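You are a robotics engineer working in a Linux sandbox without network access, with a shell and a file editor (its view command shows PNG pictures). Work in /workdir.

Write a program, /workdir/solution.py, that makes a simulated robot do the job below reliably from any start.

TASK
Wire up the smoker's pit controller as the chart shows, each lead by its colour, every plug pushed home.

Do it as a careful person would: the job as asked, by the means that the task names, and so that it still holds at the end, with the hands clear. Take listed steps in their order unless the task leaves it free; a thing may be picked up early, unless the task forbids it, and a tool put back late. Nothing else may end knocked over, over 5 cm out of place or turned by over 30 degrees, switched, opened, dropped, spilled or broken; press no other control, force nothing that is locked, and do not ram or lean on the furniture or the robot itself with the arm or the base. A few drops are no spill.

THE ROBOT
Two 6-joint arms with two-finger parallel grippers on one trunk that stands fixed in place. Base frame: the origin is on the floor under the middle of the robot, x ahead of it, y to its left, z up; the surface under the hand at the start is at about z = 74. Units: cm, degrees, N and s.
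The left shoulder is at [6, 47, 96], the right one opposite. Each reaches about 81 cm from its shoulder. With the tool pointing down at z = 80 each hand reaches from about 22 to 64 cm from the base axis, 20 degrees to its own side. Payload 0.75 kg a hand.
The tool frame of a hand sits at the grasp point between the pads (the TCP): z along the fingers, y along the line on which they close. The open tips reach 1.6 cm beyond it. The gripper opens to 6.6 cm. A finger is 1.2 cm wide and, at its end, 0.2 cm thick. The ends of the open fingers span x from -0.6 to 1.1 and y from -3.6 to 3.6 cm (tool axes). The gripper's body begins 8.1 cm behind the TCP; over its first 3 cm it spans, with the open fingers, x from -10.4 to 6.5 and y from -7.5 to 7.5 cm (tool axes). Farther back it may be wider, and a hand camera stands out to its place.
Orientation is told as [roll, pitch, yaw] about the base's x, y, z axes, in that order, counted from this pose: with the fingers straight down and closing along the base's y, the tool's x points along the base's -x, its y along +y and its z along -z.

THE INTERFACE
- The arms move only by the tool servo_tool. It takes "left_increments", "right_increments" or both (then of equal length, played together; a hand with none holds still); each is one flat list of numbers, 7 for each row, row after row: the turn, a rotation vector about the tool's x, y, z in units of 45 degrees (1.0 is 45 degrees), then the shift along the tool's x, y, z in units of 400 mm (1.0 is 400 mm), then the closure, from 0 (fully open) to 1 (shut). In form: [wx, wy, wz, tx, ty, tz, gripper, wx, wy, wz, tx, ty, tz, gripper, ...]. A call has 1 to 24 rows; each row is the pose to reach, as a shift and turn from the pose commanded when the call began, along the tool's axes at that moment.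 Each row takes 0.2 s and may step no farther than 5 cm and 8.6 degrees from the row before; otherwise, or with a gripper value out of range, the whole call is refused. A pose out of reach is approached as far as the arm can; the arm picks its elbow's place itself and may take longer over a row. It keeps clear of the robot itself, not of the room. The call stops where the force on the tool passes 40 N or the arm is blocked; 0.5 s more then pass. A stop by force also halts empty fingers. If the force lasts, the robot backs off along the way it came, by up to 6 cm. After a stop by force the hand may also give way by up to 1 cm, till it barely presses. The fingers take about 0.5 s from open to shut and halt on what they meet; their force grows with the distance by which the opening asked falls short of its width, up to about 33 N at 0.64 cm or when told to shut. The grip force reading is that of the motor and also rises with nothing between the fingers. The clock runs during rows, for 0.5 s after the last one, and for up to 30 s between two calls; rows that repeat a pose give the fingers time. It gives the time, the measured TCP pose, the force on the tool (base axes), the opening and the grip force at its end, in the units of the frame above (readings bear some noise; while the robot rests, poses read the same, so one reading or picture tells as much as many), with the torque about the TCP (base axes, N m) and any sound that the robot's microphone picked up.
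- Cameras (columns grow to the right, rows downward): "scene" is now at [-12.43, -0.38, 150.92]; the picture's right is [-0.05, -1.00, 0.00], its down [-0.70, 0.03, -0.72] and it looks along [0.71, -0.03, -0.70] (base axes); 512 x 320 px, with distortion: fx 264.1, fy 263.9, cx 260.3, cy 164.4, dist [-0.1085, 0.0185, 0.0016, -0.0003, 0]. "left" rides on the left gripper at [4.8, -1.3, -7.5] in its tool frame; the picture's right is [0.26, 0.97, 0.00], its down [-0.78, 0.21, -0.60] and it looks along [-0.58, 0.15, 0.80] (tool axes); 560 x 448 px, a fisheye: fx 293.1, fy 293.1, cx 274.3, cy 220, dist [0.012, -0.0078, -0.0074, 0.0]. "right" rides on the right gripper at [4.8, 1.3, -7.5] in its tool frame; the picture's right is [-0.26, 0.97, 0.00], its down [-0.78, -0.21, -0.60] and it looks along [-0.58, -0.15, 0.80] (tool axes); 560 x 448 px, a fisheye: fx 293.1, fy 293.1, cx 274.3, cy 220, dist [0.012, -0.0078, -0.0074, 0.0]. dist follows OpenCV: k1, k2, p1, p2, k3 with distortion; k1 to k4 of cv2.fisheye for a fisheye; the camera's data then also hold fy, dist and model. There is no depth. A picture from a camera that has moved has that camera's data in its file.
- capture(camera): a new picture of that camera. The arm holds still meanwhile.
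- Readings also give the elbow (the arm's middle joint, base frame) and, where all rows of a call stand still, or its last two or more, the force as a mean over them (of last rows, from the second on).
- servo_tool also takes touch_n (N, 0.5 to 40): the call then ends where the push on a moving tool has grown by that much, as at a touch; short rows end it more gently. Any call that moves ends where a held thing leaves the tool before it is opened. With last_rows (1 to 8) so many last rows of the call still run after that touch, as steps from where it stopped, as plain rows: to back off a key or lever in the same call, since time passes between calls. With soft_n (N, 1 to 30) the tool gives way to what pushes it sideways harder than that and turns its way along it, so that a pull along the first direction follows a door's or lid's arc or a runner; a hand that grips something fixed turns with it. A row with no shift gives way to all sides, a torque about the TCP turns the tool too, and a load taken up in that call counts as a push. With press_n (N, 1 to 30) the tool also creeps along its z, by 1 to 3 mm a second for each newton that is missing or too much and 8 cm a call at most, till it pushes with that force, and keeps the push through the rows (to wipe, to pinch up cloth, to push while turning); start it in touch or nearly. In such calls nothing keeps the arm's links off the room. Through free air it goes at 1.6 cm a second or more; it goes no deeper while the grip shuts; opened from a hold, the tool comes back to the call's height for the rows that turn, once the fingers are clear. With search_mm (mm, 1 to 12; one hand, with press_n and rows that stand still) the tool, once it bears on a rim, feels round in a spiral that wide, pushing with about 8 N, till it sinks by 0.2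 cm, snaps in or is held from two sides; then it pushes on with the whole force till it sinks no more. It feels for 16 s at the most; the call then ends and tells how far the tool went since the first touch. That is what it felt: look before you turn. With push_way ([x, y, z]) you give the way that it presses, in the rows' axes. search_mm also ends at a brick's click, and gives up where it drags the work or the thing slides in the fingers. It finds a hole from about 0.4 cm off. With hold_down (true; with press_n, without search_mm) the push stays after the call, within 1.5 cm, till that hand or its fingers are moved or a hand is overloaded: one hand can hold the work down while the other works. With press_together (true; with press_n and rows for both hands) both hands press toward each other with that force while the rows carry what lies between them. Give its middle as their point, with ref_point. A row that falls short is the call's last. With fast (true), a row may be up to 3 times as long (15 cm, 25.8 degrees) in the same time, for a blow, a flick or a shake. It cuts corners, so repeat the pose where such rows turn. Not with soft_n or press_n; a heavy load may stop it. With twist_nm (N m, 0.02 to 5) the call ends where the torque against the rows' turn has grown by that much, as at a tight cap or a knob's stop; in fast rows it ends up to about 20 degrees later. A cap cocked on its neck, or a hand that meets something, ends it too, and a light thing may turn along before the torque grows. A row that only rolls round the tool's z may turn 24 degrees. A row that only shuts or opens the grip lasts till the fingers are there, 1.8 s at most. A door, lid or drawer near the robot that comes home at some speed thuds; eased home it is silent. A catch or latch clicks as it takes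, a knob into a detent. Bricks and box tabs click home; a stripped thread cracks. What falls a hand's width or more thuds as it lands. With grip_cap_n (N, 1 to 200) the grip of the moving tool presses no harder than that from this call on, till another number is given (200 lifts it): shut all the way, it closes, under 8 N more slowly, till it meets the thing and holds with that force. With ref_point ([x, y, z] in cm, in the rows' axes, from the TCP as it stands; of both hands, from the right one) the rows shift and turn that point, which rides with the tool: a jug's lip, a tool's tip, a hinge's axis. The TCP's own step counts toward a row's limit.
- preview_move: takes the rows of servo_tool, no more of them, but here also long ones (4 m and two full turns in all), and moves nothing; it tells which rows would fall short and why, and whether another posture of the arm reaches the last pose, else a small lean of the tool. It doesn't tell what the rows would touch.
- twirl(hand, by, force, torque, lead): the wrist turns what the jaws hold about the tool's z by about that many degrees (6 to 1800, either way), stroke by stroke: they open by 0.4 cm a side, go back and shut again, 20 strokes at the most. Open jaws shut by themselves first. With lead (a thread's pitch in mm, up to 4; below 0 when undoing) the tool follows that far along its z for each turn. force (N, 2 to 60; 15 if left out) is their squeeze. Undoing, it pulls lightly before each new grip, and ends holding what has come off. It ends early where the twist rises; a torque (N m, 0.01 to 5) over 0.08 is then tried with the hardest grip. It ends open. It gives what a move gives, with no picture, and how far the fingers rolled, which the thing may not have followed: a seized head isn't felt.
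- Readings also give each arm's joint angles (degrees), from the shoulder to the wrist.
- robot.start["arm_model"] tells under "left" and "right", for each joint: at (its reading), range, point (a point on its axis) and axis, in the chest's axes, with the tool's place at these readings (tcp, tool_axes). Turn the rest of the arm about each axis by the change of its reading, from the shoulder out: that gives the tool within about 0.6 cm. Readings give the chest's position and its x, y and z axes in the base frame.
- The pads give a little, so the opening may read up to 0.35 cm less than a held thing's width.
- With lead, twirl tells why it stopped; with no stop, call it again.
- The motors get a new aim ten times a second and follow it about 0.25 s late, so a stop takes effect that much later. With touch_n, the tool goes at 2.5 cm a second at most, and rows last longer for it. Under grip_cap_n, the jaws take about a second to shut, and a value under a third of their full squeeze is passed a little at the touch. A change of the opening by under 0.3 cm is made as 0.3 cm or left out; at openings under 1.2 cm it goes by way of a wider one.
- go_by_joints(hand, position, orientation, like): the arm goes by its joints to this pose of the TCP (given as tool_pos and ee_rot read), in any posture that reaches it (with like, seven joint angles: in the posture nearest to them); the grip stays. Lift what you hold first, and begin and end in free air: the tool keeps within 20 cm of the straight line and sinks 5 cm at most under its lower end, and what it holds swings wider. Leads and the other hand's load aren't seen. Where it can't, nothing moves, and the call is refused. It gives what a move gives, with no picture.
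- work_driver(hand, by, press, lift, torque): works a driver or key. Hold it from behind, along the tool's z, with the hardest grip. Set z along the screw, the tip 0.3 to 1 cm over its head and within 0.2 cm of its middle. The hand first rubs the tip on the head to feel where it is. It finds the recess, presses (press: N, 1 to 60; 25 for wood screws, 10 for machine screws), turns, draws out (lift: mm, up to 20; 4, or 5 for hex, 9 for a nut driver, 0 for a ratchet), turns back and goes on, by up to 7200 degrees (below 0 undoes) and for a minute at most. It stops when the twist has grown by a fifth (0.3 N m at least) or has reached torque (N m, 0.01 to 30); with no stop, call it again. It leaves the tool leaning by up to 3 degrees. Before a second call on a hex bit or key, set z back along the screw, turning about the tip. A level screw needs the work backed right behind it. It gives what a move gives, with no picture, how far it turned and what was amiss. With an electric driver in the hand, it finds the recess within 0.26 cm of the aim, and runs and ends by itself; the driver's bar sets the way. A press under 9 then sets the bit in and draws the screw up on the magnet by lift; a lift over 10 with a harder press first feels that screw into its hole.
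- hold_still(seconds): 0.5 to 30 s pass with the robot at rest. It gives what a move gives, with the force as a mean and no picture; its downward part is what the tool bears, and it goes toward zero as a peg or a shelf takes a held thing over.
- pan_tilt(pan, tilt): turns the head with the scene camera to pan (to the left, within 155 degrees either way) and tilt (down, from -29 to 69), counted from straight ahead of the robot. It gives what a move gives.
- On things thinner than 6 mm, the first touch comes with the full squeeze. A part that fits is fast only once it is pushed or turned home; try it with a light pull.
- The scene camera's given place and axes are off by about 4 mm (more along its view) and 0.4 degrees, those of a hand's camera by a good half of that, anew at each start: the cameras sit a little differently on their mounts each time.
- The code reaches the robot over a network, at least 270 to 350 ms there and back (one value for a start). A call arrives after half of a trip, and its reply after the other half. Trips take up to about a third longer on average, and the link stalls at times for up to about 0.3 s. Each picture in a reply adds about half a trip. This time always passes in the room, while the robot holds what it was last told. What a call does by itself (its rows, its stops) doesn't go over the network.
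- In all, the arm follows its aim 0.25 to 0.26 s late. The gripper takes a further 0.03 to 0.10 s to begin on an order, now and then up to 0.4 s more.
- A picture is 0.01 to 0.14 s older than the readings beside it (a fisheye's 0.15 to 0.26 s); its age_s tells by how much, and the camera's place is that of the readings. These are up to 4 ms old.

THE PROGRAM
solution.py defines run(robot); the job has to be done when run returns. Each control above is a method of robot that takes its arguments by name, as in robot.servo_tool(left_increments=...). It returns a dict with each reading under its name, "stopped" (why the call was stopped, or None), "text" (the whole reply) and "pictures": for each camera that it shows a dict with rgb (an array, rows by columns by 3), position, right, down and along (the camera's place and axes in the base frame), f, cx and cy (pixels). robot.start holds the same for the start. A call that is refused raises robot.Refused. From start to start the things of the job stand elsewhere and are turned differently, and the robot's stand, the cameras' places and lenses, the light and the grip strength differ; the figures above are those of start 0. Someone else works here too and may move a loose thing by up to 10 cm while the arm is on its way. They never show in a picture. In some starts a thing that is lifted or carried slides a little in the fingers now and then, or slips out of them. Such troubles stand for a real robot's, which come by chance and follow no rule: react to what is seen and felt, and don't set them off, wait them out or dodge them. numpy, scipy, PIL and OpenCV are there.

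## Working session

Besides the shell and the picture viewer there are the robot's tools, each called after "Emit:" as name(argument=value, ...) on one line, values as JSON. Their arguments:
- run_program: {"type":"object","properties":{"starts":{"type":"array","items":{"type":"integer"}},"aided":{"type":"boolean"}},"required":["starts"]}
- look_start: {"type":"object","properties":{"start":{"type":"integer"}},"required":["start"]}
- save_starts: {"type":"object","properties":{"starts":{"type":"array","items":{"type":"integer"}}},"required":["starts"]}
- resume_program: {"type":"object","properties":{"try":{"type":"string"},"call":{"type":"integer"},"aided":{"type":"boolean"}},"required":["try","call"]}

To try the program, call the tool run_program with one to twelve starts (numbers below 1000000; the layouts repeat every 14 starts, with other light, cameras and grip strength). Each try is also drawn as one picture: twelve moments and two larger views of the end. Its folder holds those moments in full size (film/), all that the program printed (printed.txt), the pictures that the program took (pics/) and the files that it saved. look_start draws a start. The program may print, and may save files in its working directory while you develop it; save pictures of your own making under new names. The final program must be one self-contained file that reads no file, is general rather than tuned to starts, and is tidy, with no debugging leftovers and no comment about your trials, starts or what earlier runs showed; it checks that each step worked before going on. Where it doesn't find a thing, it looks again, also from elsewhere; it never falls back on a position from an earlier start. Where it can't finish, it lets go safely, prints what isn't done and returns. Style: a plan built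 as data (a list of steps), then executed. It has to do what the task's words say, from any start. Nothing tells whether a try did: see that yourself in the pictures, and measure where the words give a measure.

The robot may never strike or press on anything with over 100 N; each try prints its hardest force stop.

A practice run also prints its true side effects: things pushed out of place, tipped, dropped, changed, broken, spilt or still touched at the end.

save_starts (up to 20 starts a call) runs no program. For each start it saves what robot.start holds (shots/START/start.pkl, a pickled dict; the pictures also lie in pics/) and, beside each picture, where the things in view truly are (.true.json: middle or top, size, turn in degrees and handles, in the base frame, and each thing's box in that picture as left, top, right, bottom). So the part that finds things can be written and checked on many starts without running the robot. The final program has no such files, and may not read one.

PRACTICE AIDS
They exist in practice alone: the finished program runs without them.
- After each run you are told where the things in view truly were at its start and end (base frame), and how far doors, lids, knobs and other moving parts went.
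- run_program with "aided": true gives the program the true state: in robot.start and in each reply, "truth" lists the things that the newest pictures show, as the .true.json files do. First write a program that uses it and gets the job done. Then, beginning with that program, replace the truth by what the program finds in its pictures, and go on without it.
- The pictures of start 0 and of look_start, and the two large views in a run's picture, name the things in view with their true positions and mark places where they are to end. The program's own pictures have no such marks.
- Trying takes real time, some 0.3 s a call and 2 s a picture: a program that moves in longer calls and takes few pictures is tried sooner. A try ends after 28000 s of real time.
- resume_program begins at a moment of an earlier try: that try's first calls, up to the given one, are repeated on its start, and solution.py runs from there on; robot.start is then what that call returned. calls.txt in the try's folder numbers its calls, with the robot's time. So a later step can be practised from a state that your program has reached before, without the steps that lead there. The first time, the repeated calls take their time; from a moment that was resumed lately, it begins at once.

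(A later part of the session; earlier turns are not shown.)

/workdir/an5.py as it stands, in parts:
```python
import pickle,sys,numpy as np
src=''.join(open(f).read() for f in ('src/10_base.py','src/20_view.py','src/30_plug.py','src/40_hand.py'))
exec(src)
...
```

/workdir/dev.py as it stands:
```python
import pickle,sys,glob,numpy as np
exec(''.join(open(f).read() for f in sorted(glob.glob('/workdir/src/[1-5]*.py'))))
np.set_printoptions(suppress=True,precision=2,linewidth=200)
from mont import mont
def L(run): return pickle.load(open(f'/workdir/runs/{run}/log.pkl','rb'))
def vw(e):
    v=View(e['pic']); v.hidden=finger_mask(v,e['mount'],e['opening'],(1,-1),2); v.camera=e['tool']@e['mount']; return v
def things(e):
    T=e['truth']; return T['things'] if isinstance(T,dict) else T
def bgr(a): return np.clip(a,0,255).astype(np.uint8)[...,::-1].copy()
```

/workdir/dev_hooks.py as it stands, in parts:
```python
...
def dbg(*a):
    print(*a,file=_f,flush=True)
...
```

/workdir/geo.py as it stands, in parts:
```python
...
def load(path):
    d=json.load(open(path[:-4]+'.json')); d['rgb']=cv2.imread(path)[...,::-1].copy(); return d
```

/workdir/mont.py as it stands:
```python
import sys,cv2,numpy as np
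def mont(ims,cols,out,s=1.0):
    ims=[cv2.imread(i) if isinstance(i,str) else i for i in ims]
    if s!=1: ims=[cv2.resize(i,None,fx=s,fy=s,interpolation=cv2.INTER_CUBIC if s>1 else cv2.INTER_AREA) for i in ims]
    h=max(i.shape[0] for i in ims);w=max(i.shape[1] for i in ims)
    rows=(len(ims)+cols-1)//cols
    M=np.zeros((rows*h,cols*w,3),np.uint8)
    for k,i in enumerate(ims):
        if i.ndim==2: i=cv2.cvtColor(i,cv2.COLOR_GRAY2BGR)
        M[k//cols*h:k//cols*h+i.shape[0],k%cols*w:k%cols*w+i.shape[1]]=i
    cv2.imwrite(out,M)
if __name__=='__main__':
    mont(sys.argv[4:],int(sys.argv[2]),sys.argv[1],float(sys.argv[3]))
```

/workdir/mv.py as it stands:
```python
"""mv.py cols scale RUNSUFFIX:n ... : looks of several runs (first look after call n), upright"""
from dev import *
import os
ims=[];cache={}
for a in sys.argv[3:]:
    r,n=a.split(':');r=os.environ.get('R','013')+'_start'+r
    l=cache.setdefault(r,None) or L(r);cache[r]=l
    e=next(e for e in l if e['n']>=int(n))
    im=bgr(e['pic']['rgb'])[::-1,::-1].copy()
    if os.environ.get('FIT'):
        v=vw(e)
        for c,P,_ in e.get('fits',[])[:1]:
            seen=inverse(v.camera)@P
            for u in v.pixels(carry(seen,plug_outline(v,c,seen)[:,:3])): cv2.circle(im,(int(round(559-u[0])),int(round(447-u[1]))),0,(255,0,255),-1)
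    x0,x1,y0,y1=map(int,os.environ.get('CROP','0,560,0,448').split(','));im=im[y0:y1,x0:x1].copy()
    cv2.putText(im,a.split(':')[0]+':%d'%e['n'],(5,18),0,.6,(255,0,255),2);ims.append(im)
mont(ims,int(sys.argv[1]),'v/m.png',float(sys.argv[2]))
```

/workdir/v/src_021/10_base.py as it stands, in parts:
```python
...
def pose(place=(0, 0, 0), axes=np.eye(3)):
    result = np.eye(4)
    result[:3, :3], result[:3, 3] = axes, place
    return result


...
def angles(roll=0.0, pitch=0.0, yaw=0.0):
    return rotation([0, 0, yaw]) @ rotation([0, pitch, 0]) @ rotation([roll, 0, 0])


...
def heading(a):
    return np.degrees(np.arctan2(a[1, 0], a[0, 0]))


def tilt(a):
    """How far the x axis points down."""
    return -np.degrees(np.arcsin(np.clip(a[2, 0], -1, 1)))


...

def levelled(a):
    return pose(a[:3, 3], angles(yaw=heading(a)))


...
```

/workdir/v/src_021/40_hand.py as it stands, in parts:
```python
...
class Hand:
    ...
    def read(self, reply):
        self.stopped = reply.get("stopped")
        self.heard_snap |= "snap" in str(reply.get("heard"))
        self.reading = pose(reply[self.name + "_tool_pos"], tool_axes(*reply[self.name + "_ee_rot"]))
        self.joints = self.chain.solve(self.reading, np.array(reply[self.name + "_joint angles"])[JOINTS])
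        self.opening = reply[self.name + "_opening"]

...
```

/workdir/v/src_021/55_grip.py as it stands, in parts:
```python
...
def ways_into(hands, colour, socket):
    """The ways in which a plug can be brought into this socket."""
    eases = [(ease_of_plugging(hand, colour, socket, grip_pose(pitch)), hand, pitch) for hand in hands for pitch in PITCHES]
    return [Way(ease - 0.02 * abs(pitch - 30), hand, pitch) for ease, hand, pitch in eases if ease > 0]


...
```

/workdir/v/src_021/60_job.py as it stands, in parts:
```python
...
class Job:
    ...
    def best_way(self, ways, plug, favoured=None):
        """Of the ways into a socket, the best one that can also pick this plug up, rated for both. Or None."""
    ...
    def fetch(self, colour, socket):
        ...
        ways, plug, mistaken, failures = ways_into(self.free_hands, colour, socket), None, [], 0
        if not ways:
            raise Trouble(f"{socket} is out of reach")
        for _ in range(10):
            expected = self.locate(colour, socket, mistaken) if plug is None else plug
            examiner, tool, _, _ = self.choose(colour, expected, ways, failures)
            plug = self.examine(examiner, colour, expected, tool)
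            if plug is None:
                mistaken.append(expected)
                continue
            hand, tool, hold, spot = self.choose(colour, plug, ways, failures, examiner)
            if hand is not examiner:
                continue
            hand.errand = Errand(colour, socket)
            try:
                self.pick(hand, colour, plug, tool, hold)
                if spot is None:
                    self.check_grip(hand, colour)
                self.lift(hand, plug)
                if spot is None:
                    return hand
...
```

```bash
cd /workdir && cat full.sh; ./full.sh 021_start146 640 830 | grep -v "creep err" | cut -c1-200 | head -170
```

```text
#!/bin/bash
awk -v a=$2 -v b=$3 '{ if (match($0,/#[0-9]+/)) n=substr($0,RSTART+1,RLENGTH-1)+0; if (n>=a && n<=b) print }' runs/$1/dbg.txt | sed -E 's/controller //; s/ +/ /g; s/\[ /[/g; s/ T \[[^]]*\]//; s/ trim .*//' | cut -c1-${W:-170}
 #640 fingers 2.4 -> 2.41 F [-0.3 1.3 3. ] q [65. 59. 55. -32. 76. 112.]
 -> choose [right [-16.37 2.31 -2.29] [180. 30. 140.] hold0.0 None]
#641 t=1346 examine(right, green, [-16. 2. -3.85] [0. 0. -40.], [-16.37 2.31 -2.29] [180. 30. 140.])
 #643 look right jump [0.01 -0.05 -0.06 0.07 -0.12 0.15]
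 #645 look right jump [0.05 -0.08 -0.01 0.21 0.03 0.09]
 measured green 104/126 [-16.11 1.98 -3.85] [0. 0. -43.6] None
 -> examine [-16.11 1.98 -3.85] [0. 0. -43.6]
 -> choose [right [-16.47 2.32 -2.29] [180. 30. 136.4] hold0.0 None]
#645 t=1351 pick(right, green, [-16.11 1.98 -3.85] [0. 0. -43.6], [-16.47 2.32 -2.29] [180. 30. 136.4], hold0.0)
 #647 look right jump [0.09 -0.03 -0.03 0.1 -0.05 0.1 ]
 fit green [0.07 -0.01 -0. -0.84 -0.66 0.42] 53/71 [-16.07 1.93 -3.85] [-0.8 -0.7 -43.2] None
 #650 fingers 2.4 -> 2.41 F [-4.4 -9.6 2. ] q [66. 63. 48. -35. 83. 114.]
 #653 fingers 0.0 -> 1.20 F [-0.9 -0.2 2.1] q [66. 64. 48. -35. 82. 115.]
#653 t=1365 lift(right:green:MEAT, [-16.11 1.98 -3.85] [0. 0. -43.6])
 crossed False
#656 t=1375 insert(right:green:MEAT)
 #659 look right jump [0.06 -0.01 0.02 -0.03 0.04 -0.11]
 fit green [0.21 -0.05 0.14 0.07 0.98 0.11] 39/51 [-5.16 -0.05 0.12] [0.2 1.1 0.4] None
 fit green [0.16 -0.04 0.17 -0.01 1.66 -0.14] 39/51 [-5.21 -0.04 0.16] [0.1 1.8 0.1] None
 fit green [0.24 -0.05 0.02 0.11 36.03 0.17] 40/51 [-5.18 -0.04 0.14] [0.2 1.2 0.5] None
 fit green [-0.14 -0.09 -0.1 0.04 36.8 0.91] 30/77 [-5.33 -0.09 -0.18] [-0.6 -33. 1.2] None
 fit green [-0.01 -0.03 0.23 -0.01 -27.78 -0.21] 38/50 [-5.26 -0.03 0.19] [0.1 2.4 0.1] None
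 #662 look right jump [-0.02 -0.03 -0.01 0.04 0.01 0.01]
 fit green [0.21 -0.06 0.13 -0.02 1.71 -0.59] 42/50 [-4.01 -0.21 0.02] [-0.1 0.7 -0.9] None
 fit green [0.13 -0.04 0.19 -0.1 2.96 -0.74] 38/48 [-4.09 -0.19 0.08] [-0.2 1.9 -1.1] None
 fit green [0.25 -0.1 -0.2 -0.15 30.66 -0.78] 38/56 [-3.9 -0.25 -0.13] [0. -5.4 -1.1] None
 fit green [-0.14 -0.08 0.16 0.01 31.41 1.02] 30/79 [-4.41 -0.22 -0.19] [-1.2 -39.6 1. ] None
 fit green [-0.05 -0.03 0.23 0.02 -26.22 -0.7 ] 37/48 [-4.15 -0.17 0.12] [-0.3 2.7 -1. ] None
#667 t=1392 snap_in(right:green:MEAT)
 #668 lean 8 F [-12.2 -9.5 0.8] tip [0.63 -0.05 -0.03] 
 #669 lean 14 F [-4.2 8.6 1.8] tip [1.09 -0.05 -0.03] 
 #670 lean 19 F [-28.3 -14. 2.6] tip [1.28 0. -0.01] 
 #671 lean 24 F [-28. -7.7 2.4] tip [1.51 0.02 -0.01] 
 #672 ['stopped in row 3 (right hand): the force on the tool passed its limit at 40 N (the readings are from after the stop); the commanded pose is now the measured one']
 #672 lean 29 F [-7.3 -8.8 2.2] tip [1.46 -0.01 -0.03] STOP
 #673 lean 36 F [-26.9 5. -0.5] tip [1.5 0.08 -0.03] 
 #674 lean -2 F [2.6 5.1 3.8] tip [1.49 0.02 -0.06] 
 -> snap_in False
 #675 look right jump [0.02 -0.04 -0.04 0.08 0.04 0.09]
 fit green [0.13 -0.05 0.1 -0.16 1.01 0.37] 47/52 [-1.43 -0.04 -0.06] [0.9 -0.4 1.3] None
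 fit green [0. -0.01 0.19 -0.16 2.78 0.37] 46/49 [-1.56 0. 0.03] [0.9 1.4 1.4] None
 fit green [0.15 -0.04 0.05 -0.09 36.32 0.36] 47/51 [-1.47 -0.03 -0.03] [0.9 -0.1 1.3] None
 fit green [-0.18 -0.08 0.2 0.04 34.23 0.6 ] 30/80 [-1.8 -0.07 -0.27] [0.8 -37.2 0.9] None
 fit green [-0.19 0.02 0.17 -0.32 -26.17 0.62] 42/48 [-1.64 0.02 0.08] [0.9 2.4 1.7] None
 !! insert: the green plug sticks in MEAT
#675 t=1413 put_away(right:green:MEAT)
#675 t=1413 let_go(right:green:MEAT)
 #676 fingers 2.4 -> 2.38 F [-2.1 -4.5 -0.4] q [51. 54. 60. -37. 49. 66.]
#677 t=1418 gap_at(green, MEAT)
 #679 look right jump [-0.08 -0.04 0.02 0.08 -0.07 0.07]
 fit green [-0.21 -0.03 -0. 3.61 0.51 0.58] 41/54 [-1.61 -0.03 -0. ] [3.6 0.5 0.6] None
 fit green [0.59 -0.03 0.01 4.1 1.7 0.48] 38/54 [-1.61 -0.03 0.01] [4.1 1.7 0.5] None
 -> gap_at 0.21
#679 t=1420 take_hold(green, MEAT, 0.21)
 #687 fingers 0.0 -> 1.20 F [-3.9 -1.6 5.5] q [51. 55. 57. -35. 52. 64.]
 -> take_hold right:green:MEAT
#687 t=1434 snap_in(right:green:MEAT)
 #688 lean 8 F [-12.5 -4.5 5.1] tip [1.23 0.06 -0.04] 
 #689 lean 14 F [-25.4 -13.6 4.7] tip [1.26 0.07 -0.05] 
 #690 lean 19 F [-24.1 -5.5 4.9] tip [1.32 0.08 -0.06] 
 #691 ['stopped in row 4 (right hand): the force on the tool passed its limit at 40 N (the readings are from after the stop); the commanded pose is now the measured one']
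 #691 lean 24 F [-8.6 -10.9 1.1] tip [1.27 0.03 -0.05] STOP
 #692 lean 29 F [-22.5 3.7 -0.2] tip [1.34 0.08 -0.03] 
 #693 lean 36 F [-32.7 -2.3 0.2] tip [1.36 0.11 0. ] 
 #694 lean -2 F [-2.1 -0.9 4.9] tip [1.36 0.03 -0.06] 
 -> snap_in False
#694 t=1455 withdraw(right:green:MEAT)
#695 t=1458 put_away(right:green:MEAT)
#695 t=1458 lay_down(right:green:MEAT, [-16. 5. -3.85] [0. 0. 40.], [-0.49 0. 1.56] [180. 30. 180.])
#699 t=1470 let_go(right:green:MEAT)
 #700 fingers 2.4 -> 2.38 F [-6.4 -10.6 3.8] q [61. 44. 88. -32. 23. 41.]
#701 t=1474 gap_at(green, MEAT)
 #703 look right jump [-0.03 -0. -0.01 0.02 -0.05 0.04]
 fit green [0. 0. 0. 0. 0. 0.] 0/53 [-1.4 0. 0. ] [0. 0. 0.] None
 fit green [0. 0. 0. 0. 0. 0.] 0/57 [-2.2 0. 0. ] [0. 0. 0.] None
 #705 look right jump [-0.06 -0.02 -0. 0.11 -0.16 0. ]
 fit green [0. 0. 0. 0. 0. 0.] 0/45 [-1.4 0. 0. ] [0. 0. 0.] None
 fit green [0. 0. 0. 0. 0. 0.] 0/45 [-2.2 0. 0. ] [0. 0. 0.] None
 #707 look right jump [-0.03 -0. -0.02 0.15 -0.12 0.16]
 fit green [0. 0. 0. 0. 0. 0.] 0/45 [-1.4 0. 0. ] [0. 0. 0.] None
 fit green [0. 0. 0. 0. 0. 0.] 0/47 [-2.2 0. 0. ] [0. 0. 0.] None
#707 t=1483 locate(green, MEAT, [])
#707 t=1483 survey(left, 7)
 #710 look left jump [-0.09 0. 0.02 0.11 0.05 -0.03]
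 -> locate [-15.85 4.98 -3.85] [0. 0. 36.]
 -> choose [right [-16.25 4.69 -2.29] [-180. 30. -144.] hold0.0 None]
#710 t=1492 examine(right, green, [-15.85 4.98 -3.85] [0. 0. 36.], [-16.25 4.69 -2.29] [-180. 30. -144.])
 #713 look right jump [-0.04 0.16 0.02 -0.08 -0.16 0.05]
 #715 look right jump [-0.11 0.09 -0.07 0.02 -0.09 0.06]
 measured green 125/127 [-15.88 5.09 -3.85] [0. 0. 36.3] None
 -> examine [-15.88 5.09 -3.85] [0. 0. 36.3]
 -> choose [right [-16.27 4.8 -2.29] [180. 30. -143.7] hold0.0 None]
#715 t=1505 pick(right, green, [-15.88 5.09 -3.85] [0. 0. 36.3], [-16.27 4.8 -2.29] [180. 30. -143.7], hold0.0)
 #717 look right jump [-0.05 0. 0.02 -0.07 -0.18 -0.03]
 fit green [0.07 -0.02 -0.02 -1.75 -0.13 0.72] 72/72 [-15.81 5.11 -3.87] [-1.8 -0.1 37. ] None
 #720 fingers 2.4 -> 2.41 F [-1.8 -4.2 2.9] q [62. 44. 86. -36. 27. 47.]
 #723 fingers 0.0 -> 1.20 F [1.2 1.9 2.1] q [62. 45. 86. -38. 26. 49.]
#723 t=1519 lift(right:green:MEAT, [-15.88 5.09 -3.85] [0. 0. 36.3])
 crossed False
#727 t=1531 insert(right:green:MEAT)
 #730 look right jump [-0.04 -0.19 0.14 0.17 -0.08 -0.1 ]
 fit green [0.01 -0.06 0.05 -0.07 -0.15 -0.39] 54/59 [-5.2 -0.2 -0.06] [-0.5 -0.2 -0.7] None
 fit green [-0.04 -0.06 0.08 -0.08 0.26 -0.49] 53/58 [-5.24 -0.19 -0.03] [-0.5 0.2 -0.8] None
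 fit green [0.04 -0.06 0.04 -0.04 34.22 -0.24] 54/59 [-5.2 -0.2 -0.06] [-0.3 -0.8 -0.5] None
 fit green [-0.25 -0.09 0.03 0.02 32.66 0.94] 30/80 [-5.32 -0.23 -0.34] [-1.4 -37.4 1.2] None
 fit green [-0.1 -0.05 0.06 -0.03 -29.31 -0.59] 52/57 [-5.27 -0.19 -0.01] [-0.6 0.6 -0.8] None
 #733 look right jump [0.01 -0.03 -0.02 0.01 0.09 0.03]
 fit green [-0.01 -0.07 0.05 -0.1 1.46 -1.18] 50/54 [-4.02 -0.14 -0.01] [-0. 1.7 -0.9] None
 fit green [-0.05 -0.06 0.13 -0.03 3.95 -1.14] 50/53 [-4.06 -0.13 0.07] [0. 4.1 -0.8] None
 fit green [0.02 -0.06 0.11 -0.31 37.5 -1.19] 51/54 [-4.05 -0.13 0.04] [0.1 2.7 -0.9] None
 fit green [-0.27 -0.09 0.2 -0.03 23.54 0.73] 27/85 [-4.29 -0.16 -0.25] [-0.8 -46.3 1.3] None
 fit green [-0.12 -0.05 0.09 0.08 -25.86 -1.27] 51/54 [-4.07 -0.13 0.08] [-0.2 4.3 -0.9] None
#738 t=1548 snap_in(right:green:MEAT)
 #739 lean 8 F [-6.4 0.1 0.9] tip [0.43 -0.13 -0.12] 
 #740 lean 14 F [-8.1 2.5 -1.4] tip [0.77 -0.11 -0.05] 
 #741 lean 19 F [-11.4 3.9 0.5] tip [1.06 -0.09 -0.04] 
 #742 lean 24 F [-29.4 -11.2 -0.1] tip [1.23 -0.05 -0.02] 
 #743 lean 29 F [-27.2 -3.7 0. ] tip [1.41 -0.01 0.02] 
 #744 ['stopped in row 6 (right hand): the force on the tool passed its limit at 40 N (the readings are from after the stop); the commanded pose is now the measured one']
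 #744 lean 36 F [-5.8 -8.7 -0.9] tip [1.5 -0.04 0.04] STOP
 #745 lean -2 F [1.5 -0.6 -1.2] tip [1.49 -0.04 0.04] 
 -> snap_in False
 #746 look right jump [0.03 -0.01 0. 0.13 0.02 0.07]
 fit green [-0.07 -0.06 0.03 -0.14 2.51 0.39] 45/55 [-1.39 -0.1 -0.04] [0.5 0.2 2.5] None
 fit green [-0.29 0.03 0.2 -0.21 6.37 -0.1 ] 50/53 [-1.62 -0.02 0.12] [0.4 4.1 2. ] None
 fit green [-0.11 0.02 0.3 -0.15 41.06 0.07] 49/52 [-1.59 -0.02 0.1 ] [0.5 3.8 2.2] None
 fit green [-0.28 -0.02 0.64 0.04 19.39 0.58] 25/87 [-2.01 -0.08 -0.14] [0.2 -52.9 2.2] None
 fit green [-0.39 0.03 0.03 -0.2 -23.44 -0.22] 47/51 [-1.66 -0.02 0.14] [0.4 4.3 2. ] None
 !! insert: the green plug sticks in MEAT
#746 t=1569 put_away(right:green:MEAT)
#746 t=1569 let_go(right:green:MEAT)
 #747 fingers 2.4 -> 2.38 F [0.3 -0.6 1.2] q [51. 54. 61. -38. 48. 65.]
#748 t=1574 gap_at(green, MEAT)
 #750 look right jump [-0.07 -0.01 0.01 0.03 -0.1 0.09]
 fit green [-0.22 -0.01 -0. 9.75 0.8 0.67] 40/54 [-1.62 -0.01 -0. ] [9.8 0.7 0.7] None
 fit green [0.58 -0. 0.01 9.37 1.9 0.55] 40/54 [-1.62 -0. 0.01] [9.4 1.8 0.7] None
 -> gap_at 0.22
#750 t=1576 take_hold(green, MEAT, 0.22)
 #758 fingers 0.0 -> 1.20 F [-9.4 -10. 2.3] q [51. 55. 57. -35. 53. 64.]
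 -> take_hold right:green:MEAT
#758 t=1591 snap_in(right:green:MEAT)
 #759 lean 8 F [-16.6 -11.4 1.4] tip [1.12 0.01 -0.26] 
 #760 lean 14 F [-26.2 -14.2 3.6] tip [1.15 0.05 -0.27] 
 #761 lean 19 F [-28.7 -12.5 3.5] tip [1.19 0.04 -0.26] 
 #762 ['stopped in row 7 (right hand): the force on the tool passed its limit at 40 N (the readings are from after the stop); the commanded pose is now the measured one']
 #762 lean 24 F [-9.5 -11.5 0.5] tip [1.16 0.01 -0.26] STOP
 #763 lean 29 F [-20.6 6.6 0.1] tip [1.24 0.04 -0.29] 
 #764 lean 36 F [-37. -9. 0.3] tip [1.29 0.14 -0.26] 
 #765 lean -2 F [-12. -16.5 2.9] tip [1.3 0.02 -0.28] 
 -> snap_in False
#765 t=1613 withdraw(right:green:MEAT)
#766 t=1615 put_away(right:green:MEAT)
#766 t=1615 lay_down(right:green:MEAT, [-10. -14.5 -3.85] [0. 0. -40.], [-0.49 0. 1.56] [180. 30. 180.])
#770 t=1627 let_go(right:green:MEAT)
 #771 fingers 2.4 -> 2.38 F [-3.7 -4. 4.3] q [50. 42. 92. -45. 54. 114.]
#772 t=1632 gap_at(green, MEAT)
 #774 look right jump [-0. -0. -0.02 0.03 -0.01 0.03]
 fit green [0. 0. 0. 0. 0. 0.] 0/54 [-1.4 0. 0. ] [0. 0. 0.] None
 fit green [0. 0. 0. 0. 0. 0.] 0/59 [-2.2 0. 0. ] [0. 0. 0.] None
 #776 look right jump [-0.04 -0.04 0.02 0.13 -0.13 0.02]
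 fit green [0. 0. 0. 0. 0. 0.] 0/45 [-1.4 0. 0. ] [0. 0. 0.] None
 fit green [0. 0. 0. 0. 0. 0.] 0/45 [-2.2 0. 0. ] [0. 0. 0.] None
 #778 look right jump [-0.05 -0.02 -0. 0.11 -0.09 0.12]
 fit green [0. 0. 0. 0. 0. 0.] 0/45 [-1.4 0. 0. ] [0. 0. 0.] None
 fit green [0. 0. 0. 0. 0. 0.] 0/47 [-2.2 0. 0. ] [0. 0. 0.] None
#778 t=1640 locate(green, MEAT, [])
#778 t=1640 survey(left, 7)
 #781 look left jump [-0.03 0.01 0.03 0.06 0.04 -0.03]
 -> locate [-10.3 -11.6 -3.85] [0. 0. -48.]
 -> choose [right [-10.63 -11.24 -2.29] [180. 30. 132.] hold0.0 None]
```

```bash
cd /workdir; ./full.sh 021_start146 781 830 | grep -E "lean|gap_at|!!|insert" | cut -c1-150;  ./full.sh 021_start146 1130 1330 | grep -E "lean|gap_at|!!|insert|heard|press_home|pick" | cut -c1-150
```

```text
#802 t=1701 insert(right:green:MEAT)
 #814 lean 8 F [-10. -4.8 1.3] tip [0.52 -0.1 -0.07] 
 #815 lean 14 F [-9.7 3.1 1.4] tip [0.94 -0.05 0. ] 
 #816 lean 19 F [-16. 1.6 3.4] tip [1.08 -0.02 -0.01] 
 #817 lean 24 F [-33. -12.8 4.2] tip [1.18 -0. -0.02] 
 #818 lean 29 F [-7.2 -8.9 -0.6] tip [1.18 -0.05 -0.02] STOP
 #819 lean 36 F [-28.4 0.3 -2. ] tip [1.23 0.04 -0.02] 
 #820 lean -2 F [-2.1 -2.6 2.8] tip [1.22 -0.04 -0.03] 
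 !! insert: the green plug sticks in MEAT
#823 t=1743 gap_at(green, MEAT)
 -> gap_at 0.43
 !! plug_in: the green lead could not be plugged into MEAT
#828 t=1752 gap_at(yellow, PIT)
 #1135 lean 14 F [-12. -6.9 4.1] tip [1.45 -0.03 -0.13] 
 #1136 lean 19 F [-24.9 6.7 7.6] tip [1.48 -0.03 -0.15] 
 #1137 lean 24 F [1.8 -4. 2.8] tip [1.46 -0.04 -0.1 ] STOP
 #1138 lean -2 F [0.3 -0.6 2.7] tip [1.45 -0.04 -0.09] 
#1140 t=2406 gap_at(yellow, PIT)
 -> gap_at 0.03
#1142 t=2408 press_home(green, MEAT)
#1142 t=2408 gap_at(green, MEAT)
 -> gap_at 0.46
#1145 t=2419 press_home(black, FAN)
#1145 t=2419 gap_at(black, FAN)
 -> gap_at -0.06
 #1156 lean 14 F [-18.2 -3.6 4.4] tip [1.05 0.05 -0.04] 
 #1157 lean 19 F [-32.2 -15.2 3. ] tip [1.05 0.07 -0.06] 
 #1158 lean 24 F [-6.9 -6.9 2. ] tip [1.05 0.03 -0.06] STOP
 #1159 lean -2 F [1.6 0.6 1.3] tip [1.03 0.03 -0.05] 
#1161 t=2451 gap_at(black, FAN)
 -> gap_at -0.18
#1163 t=2453 press_home(blue, DAMPER)
#1163 t=2453 gap_at(blue, DAMPER)
 -> gap_at -0.00
 #1174 lean 14 F [-22. -8. 5.7] tip [1.38 0.05 -0.06] 
 #1175 lean 19 F [-26.3 -5.8 6.6] tip [1.4 0.05 -0.08] 
 #1176 lean 24 F [-31.1 -4.1 6. ] tip [1.43 0.08 -0.08] 
 #1177 lean -2 F [-4.6 -2.3 8.7] tip [1.43 0.05 -0.1 ] 
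#1179 t=2487 gap_at(blue, DAMPER)
 -> gap_at -0.02
#1181 t=2489 press_home(black, blower FAN)
#1181 t=2489 gap_at(black, blower FAN)
 -> gap_at -0.15
 #1192 lean 14 F [-23.3 -5.7 5.3] tip [1.01 0.02 -0.01] 
 #1193 lean 19 F [-27.3 -3.7 7.9] tip [1.03 0.01 -0.05] 
 #1194 lean 24 F [-30.7 -5. 6.6] tip [1.07 0.01 -0.06] 
 #1195 lean -2 F [-13.7 -9.2 5.7] tip [1.05 -0.02 -0.05] 
#1197 t=2524 gap_at(black, blower FAN)
 -> gap_at -0.16
#1199 t=2525 press_home(blue, damper MOTOR)
#1199 t=2525 gap_at(blue, damper MOTOR)
 -> gap_at 0.13
 #1210 lean 14 F [-17.5 -1.1 1.5] tip [1.64 0.05 0.22] 
 #1211 lean 19 F [-28.7 -2.1 6.2] tip [1.68 0.05 0.18] 
 #1212 lean 24 F [-30.9 -0.9 5.8] tip [1.81 0.07 0.2 ] 
 #1213 lean -2 F [-5.9 0.5 10.4] tip [1.79 0.07 0.19] 
#1215 t=2560 gap_at(blue, damper MOTOR)
 -> gap_at -0.04
#1217 t=2562 gap_at(red, battery OUT)
 -> gap_at -0.00
#1220 t=2570 gap_at(yellow, hub PIT)
 -> gap_at -0.01
#1222 t=2574 gap_at(green, hub MEAT)
 -> gap_at 0.00
#1224 t=2578 gap_at(red, POWER)
 -> gap_at 0.01
#1226 t=2582 gap_at(yellow, PIT)
 -> gap_at 0.04
#1228 t=2585 gap_at(green, MEAT)
 -> gap_at 0.47
#1231 t=2596 gap_at(black, FAN)
 -> gap_at -0.11
#1233 t=2599 gap_at(blue, DAMPER)
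 -> gap_at -0.01
#1235 t=2602 gap_at(black, blower FAN)
 -> gap_at -0.20
#1237 t=2606 gap_at(blue, damper MOTOR)
 -> gap_at -0.05
#1239 t=2610 gap_at(green, MEAT)
 -> gap_at 0.46
 #1250 lean 8 F [-17.1 -12.7 4.8] tip [1.26 0.02 0.21] 
 #1251 lean 14 F [-23.5 -13. 4.3] tip [1.33 0.05 0.22] 
 #1252 lean 19 F [-21.6 -5.4 2.9] tip [1.47 0.03 0.28] 
 #1253 lean 24 F [-9.7 -10.5 0.2] tip [1.51 0.03 0.29] STOP
 #1254 lean 29 F [-22.8 3. -1.5] tip [1.57 0.08 0.34] 
 #1255 lean 36 F [-22.8 9.3 -0.2] tip [1.61 0.11 0.36] 
 #1256 lean -2 F [12.8 14.8 1.9] tip [1.59 0.02 0.37] 
#1263 t=2671 gap_at(green, MEAT)
#1279 t=2707 pick(right, green, [-9.65 -11.22 -3.5 ] [0.4 12.8 -43.4], [-9.76 -11.14 -1.88] [179.6 17.2 136.4], hold0.0)
#1295 t=2745 insert(right:green:MEAT)
 #1307 lean 8 F [-13.5 -8.9 1.3] tip [0.44 -0.03 -0.04] 
 #1308 lean 14 F [-4.5 8.2 2.3] tip [0.93 -0. -0.05] 
 #1309 lean 19 F [-22.3 -5. 2.6] tip [1.08 0.03 -0.01] 
 #1310 ['heard: snap']
 #1310 lean 24 F [-14.9 6.9 0. ] tip [1.52 0.02 0.02] snap 
 #1311 lean -2 F [-12.1 -15.7 1.9] tip [1.53 -0.01 0.01] snap 
#1313 t=2782 gap_at(green, MEAT)
 -> gap_at 0.00
#1315 t=2784 press_home(red, battery OUT)
#1315 t=2784 gap_at(red, battery OUT)
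 -> gap_at 0.00
 #1327 lean 14 F [-24.4 4.9 7.8] tip [1.01 -0.03 0. ] 
 #1328 lean 19 F [-24.1 3. 9.3] tip [1.03 -0.04 -0.01] 
 #1329 lean 24 F [-28.4 2.8 6.8] tip [1.09 -0.04 -0.03] 
 #1330 lean -2 F [-11.3 4.6 7.3] tip [1.07 -0.03 -0.03] 
```

```bash
cd /workdir && cat pushes.py; cat fin.py; cat an27.py
```

```text
"""pushes.py RUN [filter] : one line per push_home"""
import sys,re,glob,numpy as np
for d in sorted(glob.glob('runs/%s*'%sys.argv[1]),key=lambda s:int(s.split('start')[1])):
    cur=None;F0=None;fit=''
    for l in open(d+'/dbg.txt'):
        m=re.match(r'#(\d+) t=(\d+) plug_in\((\w+), (.*)\)',l)
        if m: who=m[3][:3]+('C' if 'contr' in m[4] else 'D')
        m=re.search(r'creep err .* F \[([^\]]*)\]',l)
        if m: F0=np.array(m[1].split(),float)
        m=re.search(r' fit \w+ \[([^\]]*)\] (\d+/\d+).*?(true .*) mine',l)
        if m: fit=' '.join(m[3].split()[4:])
        m=re.match(r'#(\d+) t=(\d+) push_home\((\w)',l)
        if m: cur='%s #%s %s %s F0 %d [%s]:'%(d.split('start')[1],m[1],who,m[3],F0[0],fit)
        m=re.search(r'lean (\S+) F \[([^\]]*)\].*tip \[([^\]]*)\](.*)',l)
        if m and cur and float(m[1])>0:
            F=np.array(m[2].split(),float)-F0;t=np.array(m[3].split(),float)
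            cur+=' %s|%.2f(%d,%d,%d)%s'%(m[1],t[0],*F,'S' if 'STOP' in m[4] else '')
        if '-> push_home' in l:
            cur+=' '+l.split()[-1]
            if all(re.search(f,cur) for f in sys.argv[2:]): print(cur)
            cur=None
"""fin.py RUN : last gap seen at each socket, pops heard after the last snap"""
import sys,re,glob
for d in sorted(glob.glob('runs/%s*'%sys.argv[1]),key=lambda s:int(s.split('start')[1])):
    G={};cur=None;last=None
    for l in open(d+'/dbg.txt'):
        m=re.match(r'#(\d+) t=\d+ gap_at\((\w+), (.*)\)',l)
        if m: cur=m[3];G[cur]=(None,int(m[1]))
        m=re.match(r'\s+-> gap_at (\S+)',l)
        if m: G[cur]=(float(m[1]),G[cur][1])
        if 'heard' in l: last=re.search(r'heard: ([^\']*)',l)[1]
    print(d.split('start')[1],' '.join('%s'%(g[0],) for s,g in sorted(G.items())),'| blower at',G['blower FAN'][1],'| last sound',last,'|',open(d+'/printed.txt').read().count('Not done'))
import sys,re,glob
for d in sorted(glob.glob('runs/%s*'%sys.argv[1]),key=lambda s:int(s.split('start')[1])):
    G={};cur=None
    for l in open(d+'/dbg.txt'):
        m=re.match(r'#(\d+) t=\d+ gap_at\((\w+), (.*)\)',l)
        if m: cur=m[2][:3]+' '+m[3];n=m[1]
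        m=re.match(r'\s+-> gap_at (\S+)',l)
        if m: G.setdefault(cur,[]).append('%s@%s'%(m[1],n))
    for k,g in G.items():
        if max(float(x.split('@')[0]) for x in g)>=.15: print(d.split('start')[1],k,g)
```

```bash
cd /workdir && R=021 python3 mv.py 3 0.8 146:659 146:679 146:703 146:750 146:774 146:823 146:1228 146:1265 146:1313
```

```text
(no output)
```

View /workdir/v/m.png

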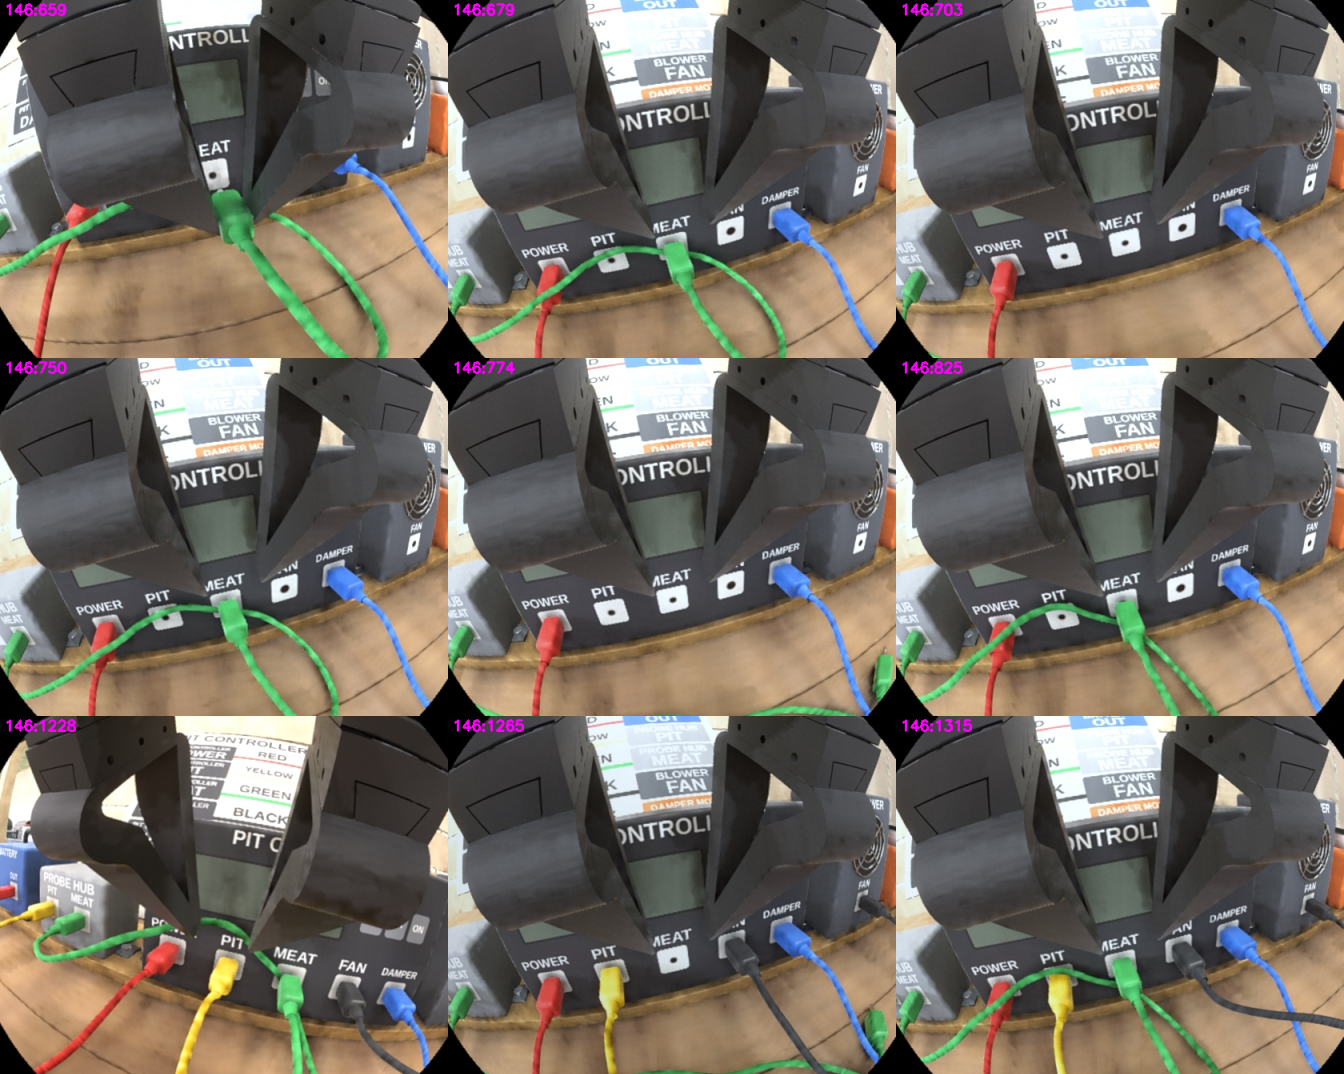

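```bash
cd /workdir && cat dev.py; cat t13.py
```

```text
import pickle,sys,glob,numpy as np
exec(''.join(open(f).read() for f in sorted(glob.glob('/workdir/src/[1-5]*.py'))))
np.set_printoptions(suppress=True,precision=2,linewidth=200)
from mont import mont
def L(run): return pickle.load(open(f'/workdir/runs/{run}/log.pkl','rb'))
def vw(e):
    v=View(e['pic']); v.hidden=finger_mask(v,e['mount'],e['opening'],(1,-1),2); v.camera=e['tool']@e['mount']; return v
def things(e):
    T=e['truth']; return T['things'] if isinstance(T,dict) else T
def bgr(a): return np.clip(a,0,255).astype(np.uint8)[...,::-1].copy()
"""offline: the tip-up chosen for logged picks"""
import pickle,sys,glob,re,numpy as np,time,collections
exec(''.join(open(f).read() for f in sorted(glob.glob('/workdir/src/*.py'))))
np.set_printoptions(suppress=True,precision=1,linewidth=200)
class R: pass
r=R();r.start=pickle.load(open('shots/0/start.pkl','rb'))
J=Job(r);J.crossed=lambda p:True
def nums(s): return [float(x) for x in re.findall(r'-?\d+\.?\d*(?:e-?\d+)?',s)]
C=collections.Counter();tm=[]
for d in sorted(glob.glob('runs/020*')+glob.glob('runs/018*')):
    log=pickle.load(open(d+'/log.pkl','rb'));last=None
    for l in open(d+'/dbg.txt'):
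        m=re.match(r'#(\d+) t=\d+ pick\((.*)',l)
        if m: last=m
        if 'crossed True' not in l: continue
        m=last;a=m[2].split(', ');hand=J.hands[a[0]];hand.state=[e for e in log if e['hand']==a[0] and e['n']<=int(m[1])][-1]['state']
        v=nums(a[2]);plug=pose(v[:3],angles(*v[3:6]));v=nums(a[3]);T=pose(v[:3],angles(*v[3:6]));hand.held=inverse(T)@plug
        hand.joints=hand.posture(T)-hand.state[4:];goals=[]
        def move(g,speed=0): goals.append(g);hand.joints=hand.posture(g)-hand.state[4:]
        hand.move=move;t=time.time();J.lift(hand,plug);tm.append(time.time()-t)
        if len(goals)==1: print(d[-3:],m[1],a[0],a[1],plug[:2,3],round(heading(plug)),'NONE');C['none']+=1;continue
        P=goals[1]@hand.held;C[round(P[0,3]),round(-tilt(P))]+=1
print(C,np.max(tm))
```

```bash
cd /workdir && cat > t14.py <<'E'
"""offline: lay-downs that an unrolled grip would have spared"""
import pickle,sys,glob,re,numpy as np,time,collections
exec(''.join(open(f).read() for f in sorted(glob.glob('/workdir/src/*.py'))))
np.set_printoptions(suppress=True,precision=1,linewidth=200)
class R: pass
r=R();r.start=pickle.load(open('shots/0/start.pkl','rb'))
def nums(s): return [float(x) for x in re.findall(r'-?\d+\.?\d*(?:e-?\d+)?',s)]
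C=collections.Counter()
for d in sorted(glob.glob('runs/021*')+glob.glob('runs/020*')):
    J=Job(r);J.ready=list(J.hands.values())
    log=pickle.load(open(d+'/log.pkl','rb'));last=None
    for l in open(d+'/dbg.txt'):
        m=re.match(r'#(\d+) t=\d+ pick\((.*)',l)
        if m: last=m
        k=re.match(r'#(\d+) t=\d+ (lay_down|insert)\((\w+):(\w+):([^,)]*)',l)
        if not k or last is None: continue
        m,last=last,None;a=m[2].split(', ')
        for n,h in J.hands.items(): h.state=[e for e in log if e['hand']==n and e['n']<=int(m[1])][-1]['state']
        v=nums(a[2]);plug=pose(v[:3],angles(*v[3:6]));ways=ways_into(J.ready,k[4],k[5])
        flat=pose(v[:3],angles(0,*v[4:6]))
        key=(k[2],abs(v[3])>3,J.best_way(ways,plug) is not None,J.best_way(ways,flat) is not None);C[key]+=1
        if key[1]: print(d[-3:],m[1],k[4],k[5],v,key)
for k in sorted(C): print(k,C[k])
E
python3 t14.py
```

```text
126 130 blue controller DAMPER [-13.45, -13.55, -3.57, 6.0, 10.2, 62.4] ('insert', True, True, True)
126 260 green controller MEAT [-15.85, 14.82, -3.49, -18.0, 1.0, -69.6] ('insert', True, True, True)
128 274 green controller MEAT [-17.86, 16.36, -3.32, 12.2, 2.8, -79.1] ('lay_down', True, False, True)
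128 348 yellow controller PIT [-6.63, 29.91, -3.44, 3.7, -1.0, 35.6] ('insert', True, True, True)
128 390 yellow hub PIT [-11.93, 37.08, -3.58, -13.6, 2.5, 60.9] ('insert', True, True, True)
128 900 blue damper MOTOR [-15.88, -17.89, -3.14, 18.0, 13.5, 47.5] ('insert', True, True, True)
129 101 blue controller DAMPER [-10.98, 0.69, -3.58, -4.3, 7.7, 72.8] ('insert', True, True, True)
129 395 yellow controller PIT [-12.67, 26.55, -3.82, 5.2, 0.2, 26.9] ('insert', True, True, True)
129 477 black controller FAN [-12.98, -28.2, -3.79, 8.0, 0.7, 18.1] ('insert', True, True, True)
130 159 red battery OUT [-14.99, 8.6, -3.56, 10.0, -0.3, 64.6] ('insert', True, True, True)
131 107 blue controller DAMPER [-10.67, -1.15, -3.99, -5.7, 1.8, 44.7] ('lay_down', True, True, True)
131 343 yellow controller PIT [-8.76, 27.75, -3.91, 3.2, 0.9, 8.7] ('insert', True, True, True)
132 229 green hub MEAT [-15.27, 7.12, -2.93, 13.8, 27.2, 70.6] ('insert', True, True, True)
132 291 yellow controller PIT [-16.07, 33.81, -3.88, 11.9, 1.1, -13.8] ('insert', True, True, False)
132 333 yellow hub PIT [-12.88, 33.21, -3.58, 3.1, 1.9, 73.3] ('insert', True, True, True)
133 135 red battery OUT [-15.72, 10.05, -3.85, 8.6, 0.7, -7.3] ('insert', True, True, True)
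133 246 green hub MEAT [-16.74, 2.12, -3.66, 18.0, 2.2, 38.0] ('lay_down', True, False, True)
135 130 blue controller DAMPER [-18.56, -12.28, -3.44, -18.0, 2.5, 57.2] ('insert', True, True, True)
135 385 yellow hub PIT [-11.51, 31.84, -3.74, 4.5, 0.5, 55.2] ('insert', True, True, True)
136 275 green controller MEAT [-17.52, 15.84, -3.39, 9.4, 7.7, -55.2] ('lay_down', True, False, False)
136 427 yellow controller PIT [-9.4, 22.36, -3.67, 7.6, -2.9, 60.0] ('lay_down', True, True, True)
136 491 yellow hub PIT [-19.8, 34.5, -3.46, -15.9, 4.3, 81.5] ('lay_down', True, False, True)
136 511 yellow hub PIT [-16.56, 32.5, -3.41, 18.0, 0.9, 37.6] ('insert', True, True, True)
138 422 yellow hub PIT [-8.37, 30.56, -3.43, 5.6, -3.4, 54.9] ('insert', True, True, True)
139 222 green hub MEAT [-10.23, -13.4, -3.73, 6.6, -1.1, 27.9] ('lay_down', True, False, False)
139 359 green controller MEAT [-10.13, 18.66, -3.68, -13.3, 0.8, -0.6] ('insert', True, True, True)
139 537 black controller FAN [-7.89, -11.6, -3.72, -3.9, 5.7, -23.5] ('insert', True, True, True)
140 236 green hub MEAT [-15.77, -2.04, -3.45, -18.0, 7.3, 10.3] ('insert', True, True, True)
140 283 green controller MEAT [-18.93, 17.18, -3.61, 6.7, 2.5, -80.4] ('insert', True, True, True)
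141 477 black blower FAN [-9.47, -31.12, -3.47, -4.7, -2.3, -60.1] ('insert', True, True, True)
142 274 green controller MEAT [-18.39, 16.06, -3.69, 16.0, 2.8, -66.9] ('lay_down', True, False, False)
142 395 yellow hub PIT [-11.96, 35.3, -3.69, -17.3, 0.3, 60.7] ('lay_down', True, True, True)
142 413 yellow hub PIT [-14.61, 32.1, -3.63, -18.0, -1.0, 44.8] ('insert', True, True, True)
143 144 red battery OUT [-9.1, 11.88, -3.84, 3.1, -0.7, -0.2] ('insert', True, True, True)
143 249 green hub MEAT [-9.46, -13.06, -3.64, 4.6, -8.6, 42.7] ('lay_down', True, False, False)
144 91 blue controller DAMPER [-10.66, -0.77, -3.7, 18.0, -0.2, 49.9] ('insert', True, True, True)
144 358 yellow controller PIT [-13.77, 28.24, -3.63, -4.3, -5.9, -20.0] ('lay_down', True, False, False)
145 150 blue controller DAMPER [-15.79, -2.47, -3.54, 4.0, 9.6, 47.0] ('insert', True, True, True)
146 323 green controller MEAT [-14.48, 6.72, -3.67, -18.0, 0.0, -3.4] ('lay_down', True, False, True)
146 343 green controller MEAT [-13.7, 4.51, -3.72, -18.0, -0.3, -14.9] ('lay_down', True, False, True)
146 362 green controller MEAT [-15.9, 0.92, -3.79, -18.0, -1.6, -43.8] ('lay_down', True, False, True)
146 380 green controller MEAT [-15.99, -3.27, -3.24, -18.0, -6.6, -48.5] ('lay_down', True, False, True)
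146 400 green controller MEAT [-15.87, 2.04, -3.71, -18.0, -1.0, -44.5] ('lay_down', True, False, True)
146 418 green controller MEAT [-15.79, -1.66, -3.38, -18.0, -9.5, -41.8] ('lay_down', True, False, True)
146 437 green controller MEAT [-17.34, 2.11, -3.72, -18.0, -1.1, -45.5] ('lay_down', True, False, True)
146 455 green controller MEAT [-16.07, -1.73, -3.36, -18.0, -10.2, -41.6] ('lay_down', True, False, True)
146 530 green controller MEAT [-16.12, 2.51, -3.77, -12.2, 0.1, -42.3] ('lay_down', True, False, True)
146 549 green controller MEAT [-16.19, -1.97, -3.36, -18.0, -10.1, -41.2] ('lay_down', True, False, True)
146 568 green controller MEAT [-16.02, 2.03, -3.73, -14.0, 0.1, -44.3] ('lay_down', True, False, True)
146 587 green controller MEAT [-15.91, -2.28, -3.3, -18.0, -5.8, -44.1] ('lay_down', True, False, True)
146 606 green controller MEAT [-15.94, 2.16, -3.78, -12.8, 0.6, -44.1] ('lay_down', True, False, True)
146 625 green controller MEAT [-15.96, -1.98, -3.33, -18.0, -8.0, -43.0] ('lay_down', True, False, True)
146 786 green controller MEAT [-10.4, -11.69, -3.55, -10.1, 6.2, -53.0] ('insert', True, True, True)
148 243 green hub MEAT [-17.33, 6.29, -3.66, 4.1, 9.8, 56.4] ('insert', True, True, True)
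148 356 yellow controller PIT [-10.56, 33.36, -3.74, 5.1, 1.6, -28.3] ('lay_down', True, False, False)
149 133 blue controller DAMPER [-18.74, -12.3, -3.44, -18.0, 4.9, 58.2] ('insert', True, True, True)
('insert', False, True, True) 219
('insert', True, True, False) 1
('insert', True, True, True) 29
('lay_down', False, False, False) 35
('lay_down', False, True, True) 9
('lay_down', True, False, False) 6
('lay_down', True, False, True) 17
('lay_down', True, True, True) 3
```

```bash
cd /workdir && python3 - <<'E'
import re
p='src/10_base.py';s=open(p).read()
s=s.replace('''def levelled(a):''','''def unrolled(a):
    return pose(a[:3, 3], angles(pitch=tilt(a), yaw=heading(a)))


def levelled(a):''');open(p,'w').write(s)
p='src/60_job.py';s=open(p).read()
s=s.replace('''                mistaken.append(expected)
                continue
''','''                mistaken.append(expected)
                continue
            if self.best_way(ways, plug) is None:
                plug = unrolled(plug)
''');open(p,'w').write(s)
E
./build.sh && python3 - <<'E'
import ast,collections,re
src=open('/workdir/solution.py').read();t=ast.parse(src)
defs=[];uses=collections.Counter()
for n in ast.walk(t):
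    if isinstance(n,(ast.FunctionDef,ast.ClassDef)): defs.append(n.name)
    if isinstance(n,ast.Name):
        if isinstance(n.ctx,ast.Load): uses[n.id]+=1
    if isinstance(n,ast.Attribute):
        if isinstance(n.ctx,ast.Load): uses[n.attr]+=1
        else: defs.append(n.attr)
for n in t.body:
    if isinstance(n,ast.Assign):
        defs+=[x.id for tt in n.targets for x in ast.walk(tt) if isinstance(x,ast.Name)]
    if isinstance(n,(ast.Import,ast.ImportFrom)): defs+=[a.asname or a.name for a in n.names]
print('unused',sorted({d for d in defs if not uses[d]}))
for f in ast.walk(t):
    if isinstance(f,ast.FunctionDef):
        st={x.id for x in ast.walk(f) if isinstance(x,ast.Name) and isinstance(x.ctx,ast.Store)}|{a.arg for a in f.args.args}
        ld={x.id for x in ast.walk(f) if isinstance(x,ast.Name) and isinstance(x.ctx,ast.Load)}
        if st-ld-{'_'}: print(f.name,st-ld-{'_'})
print(max(len(l) for l in src.split('\n')),sum(len(l)>130 for l in src.split('\n')),len(src.split('\n')))
E
```

```text
unused ['__init__', 'run']
140 3 1543
```

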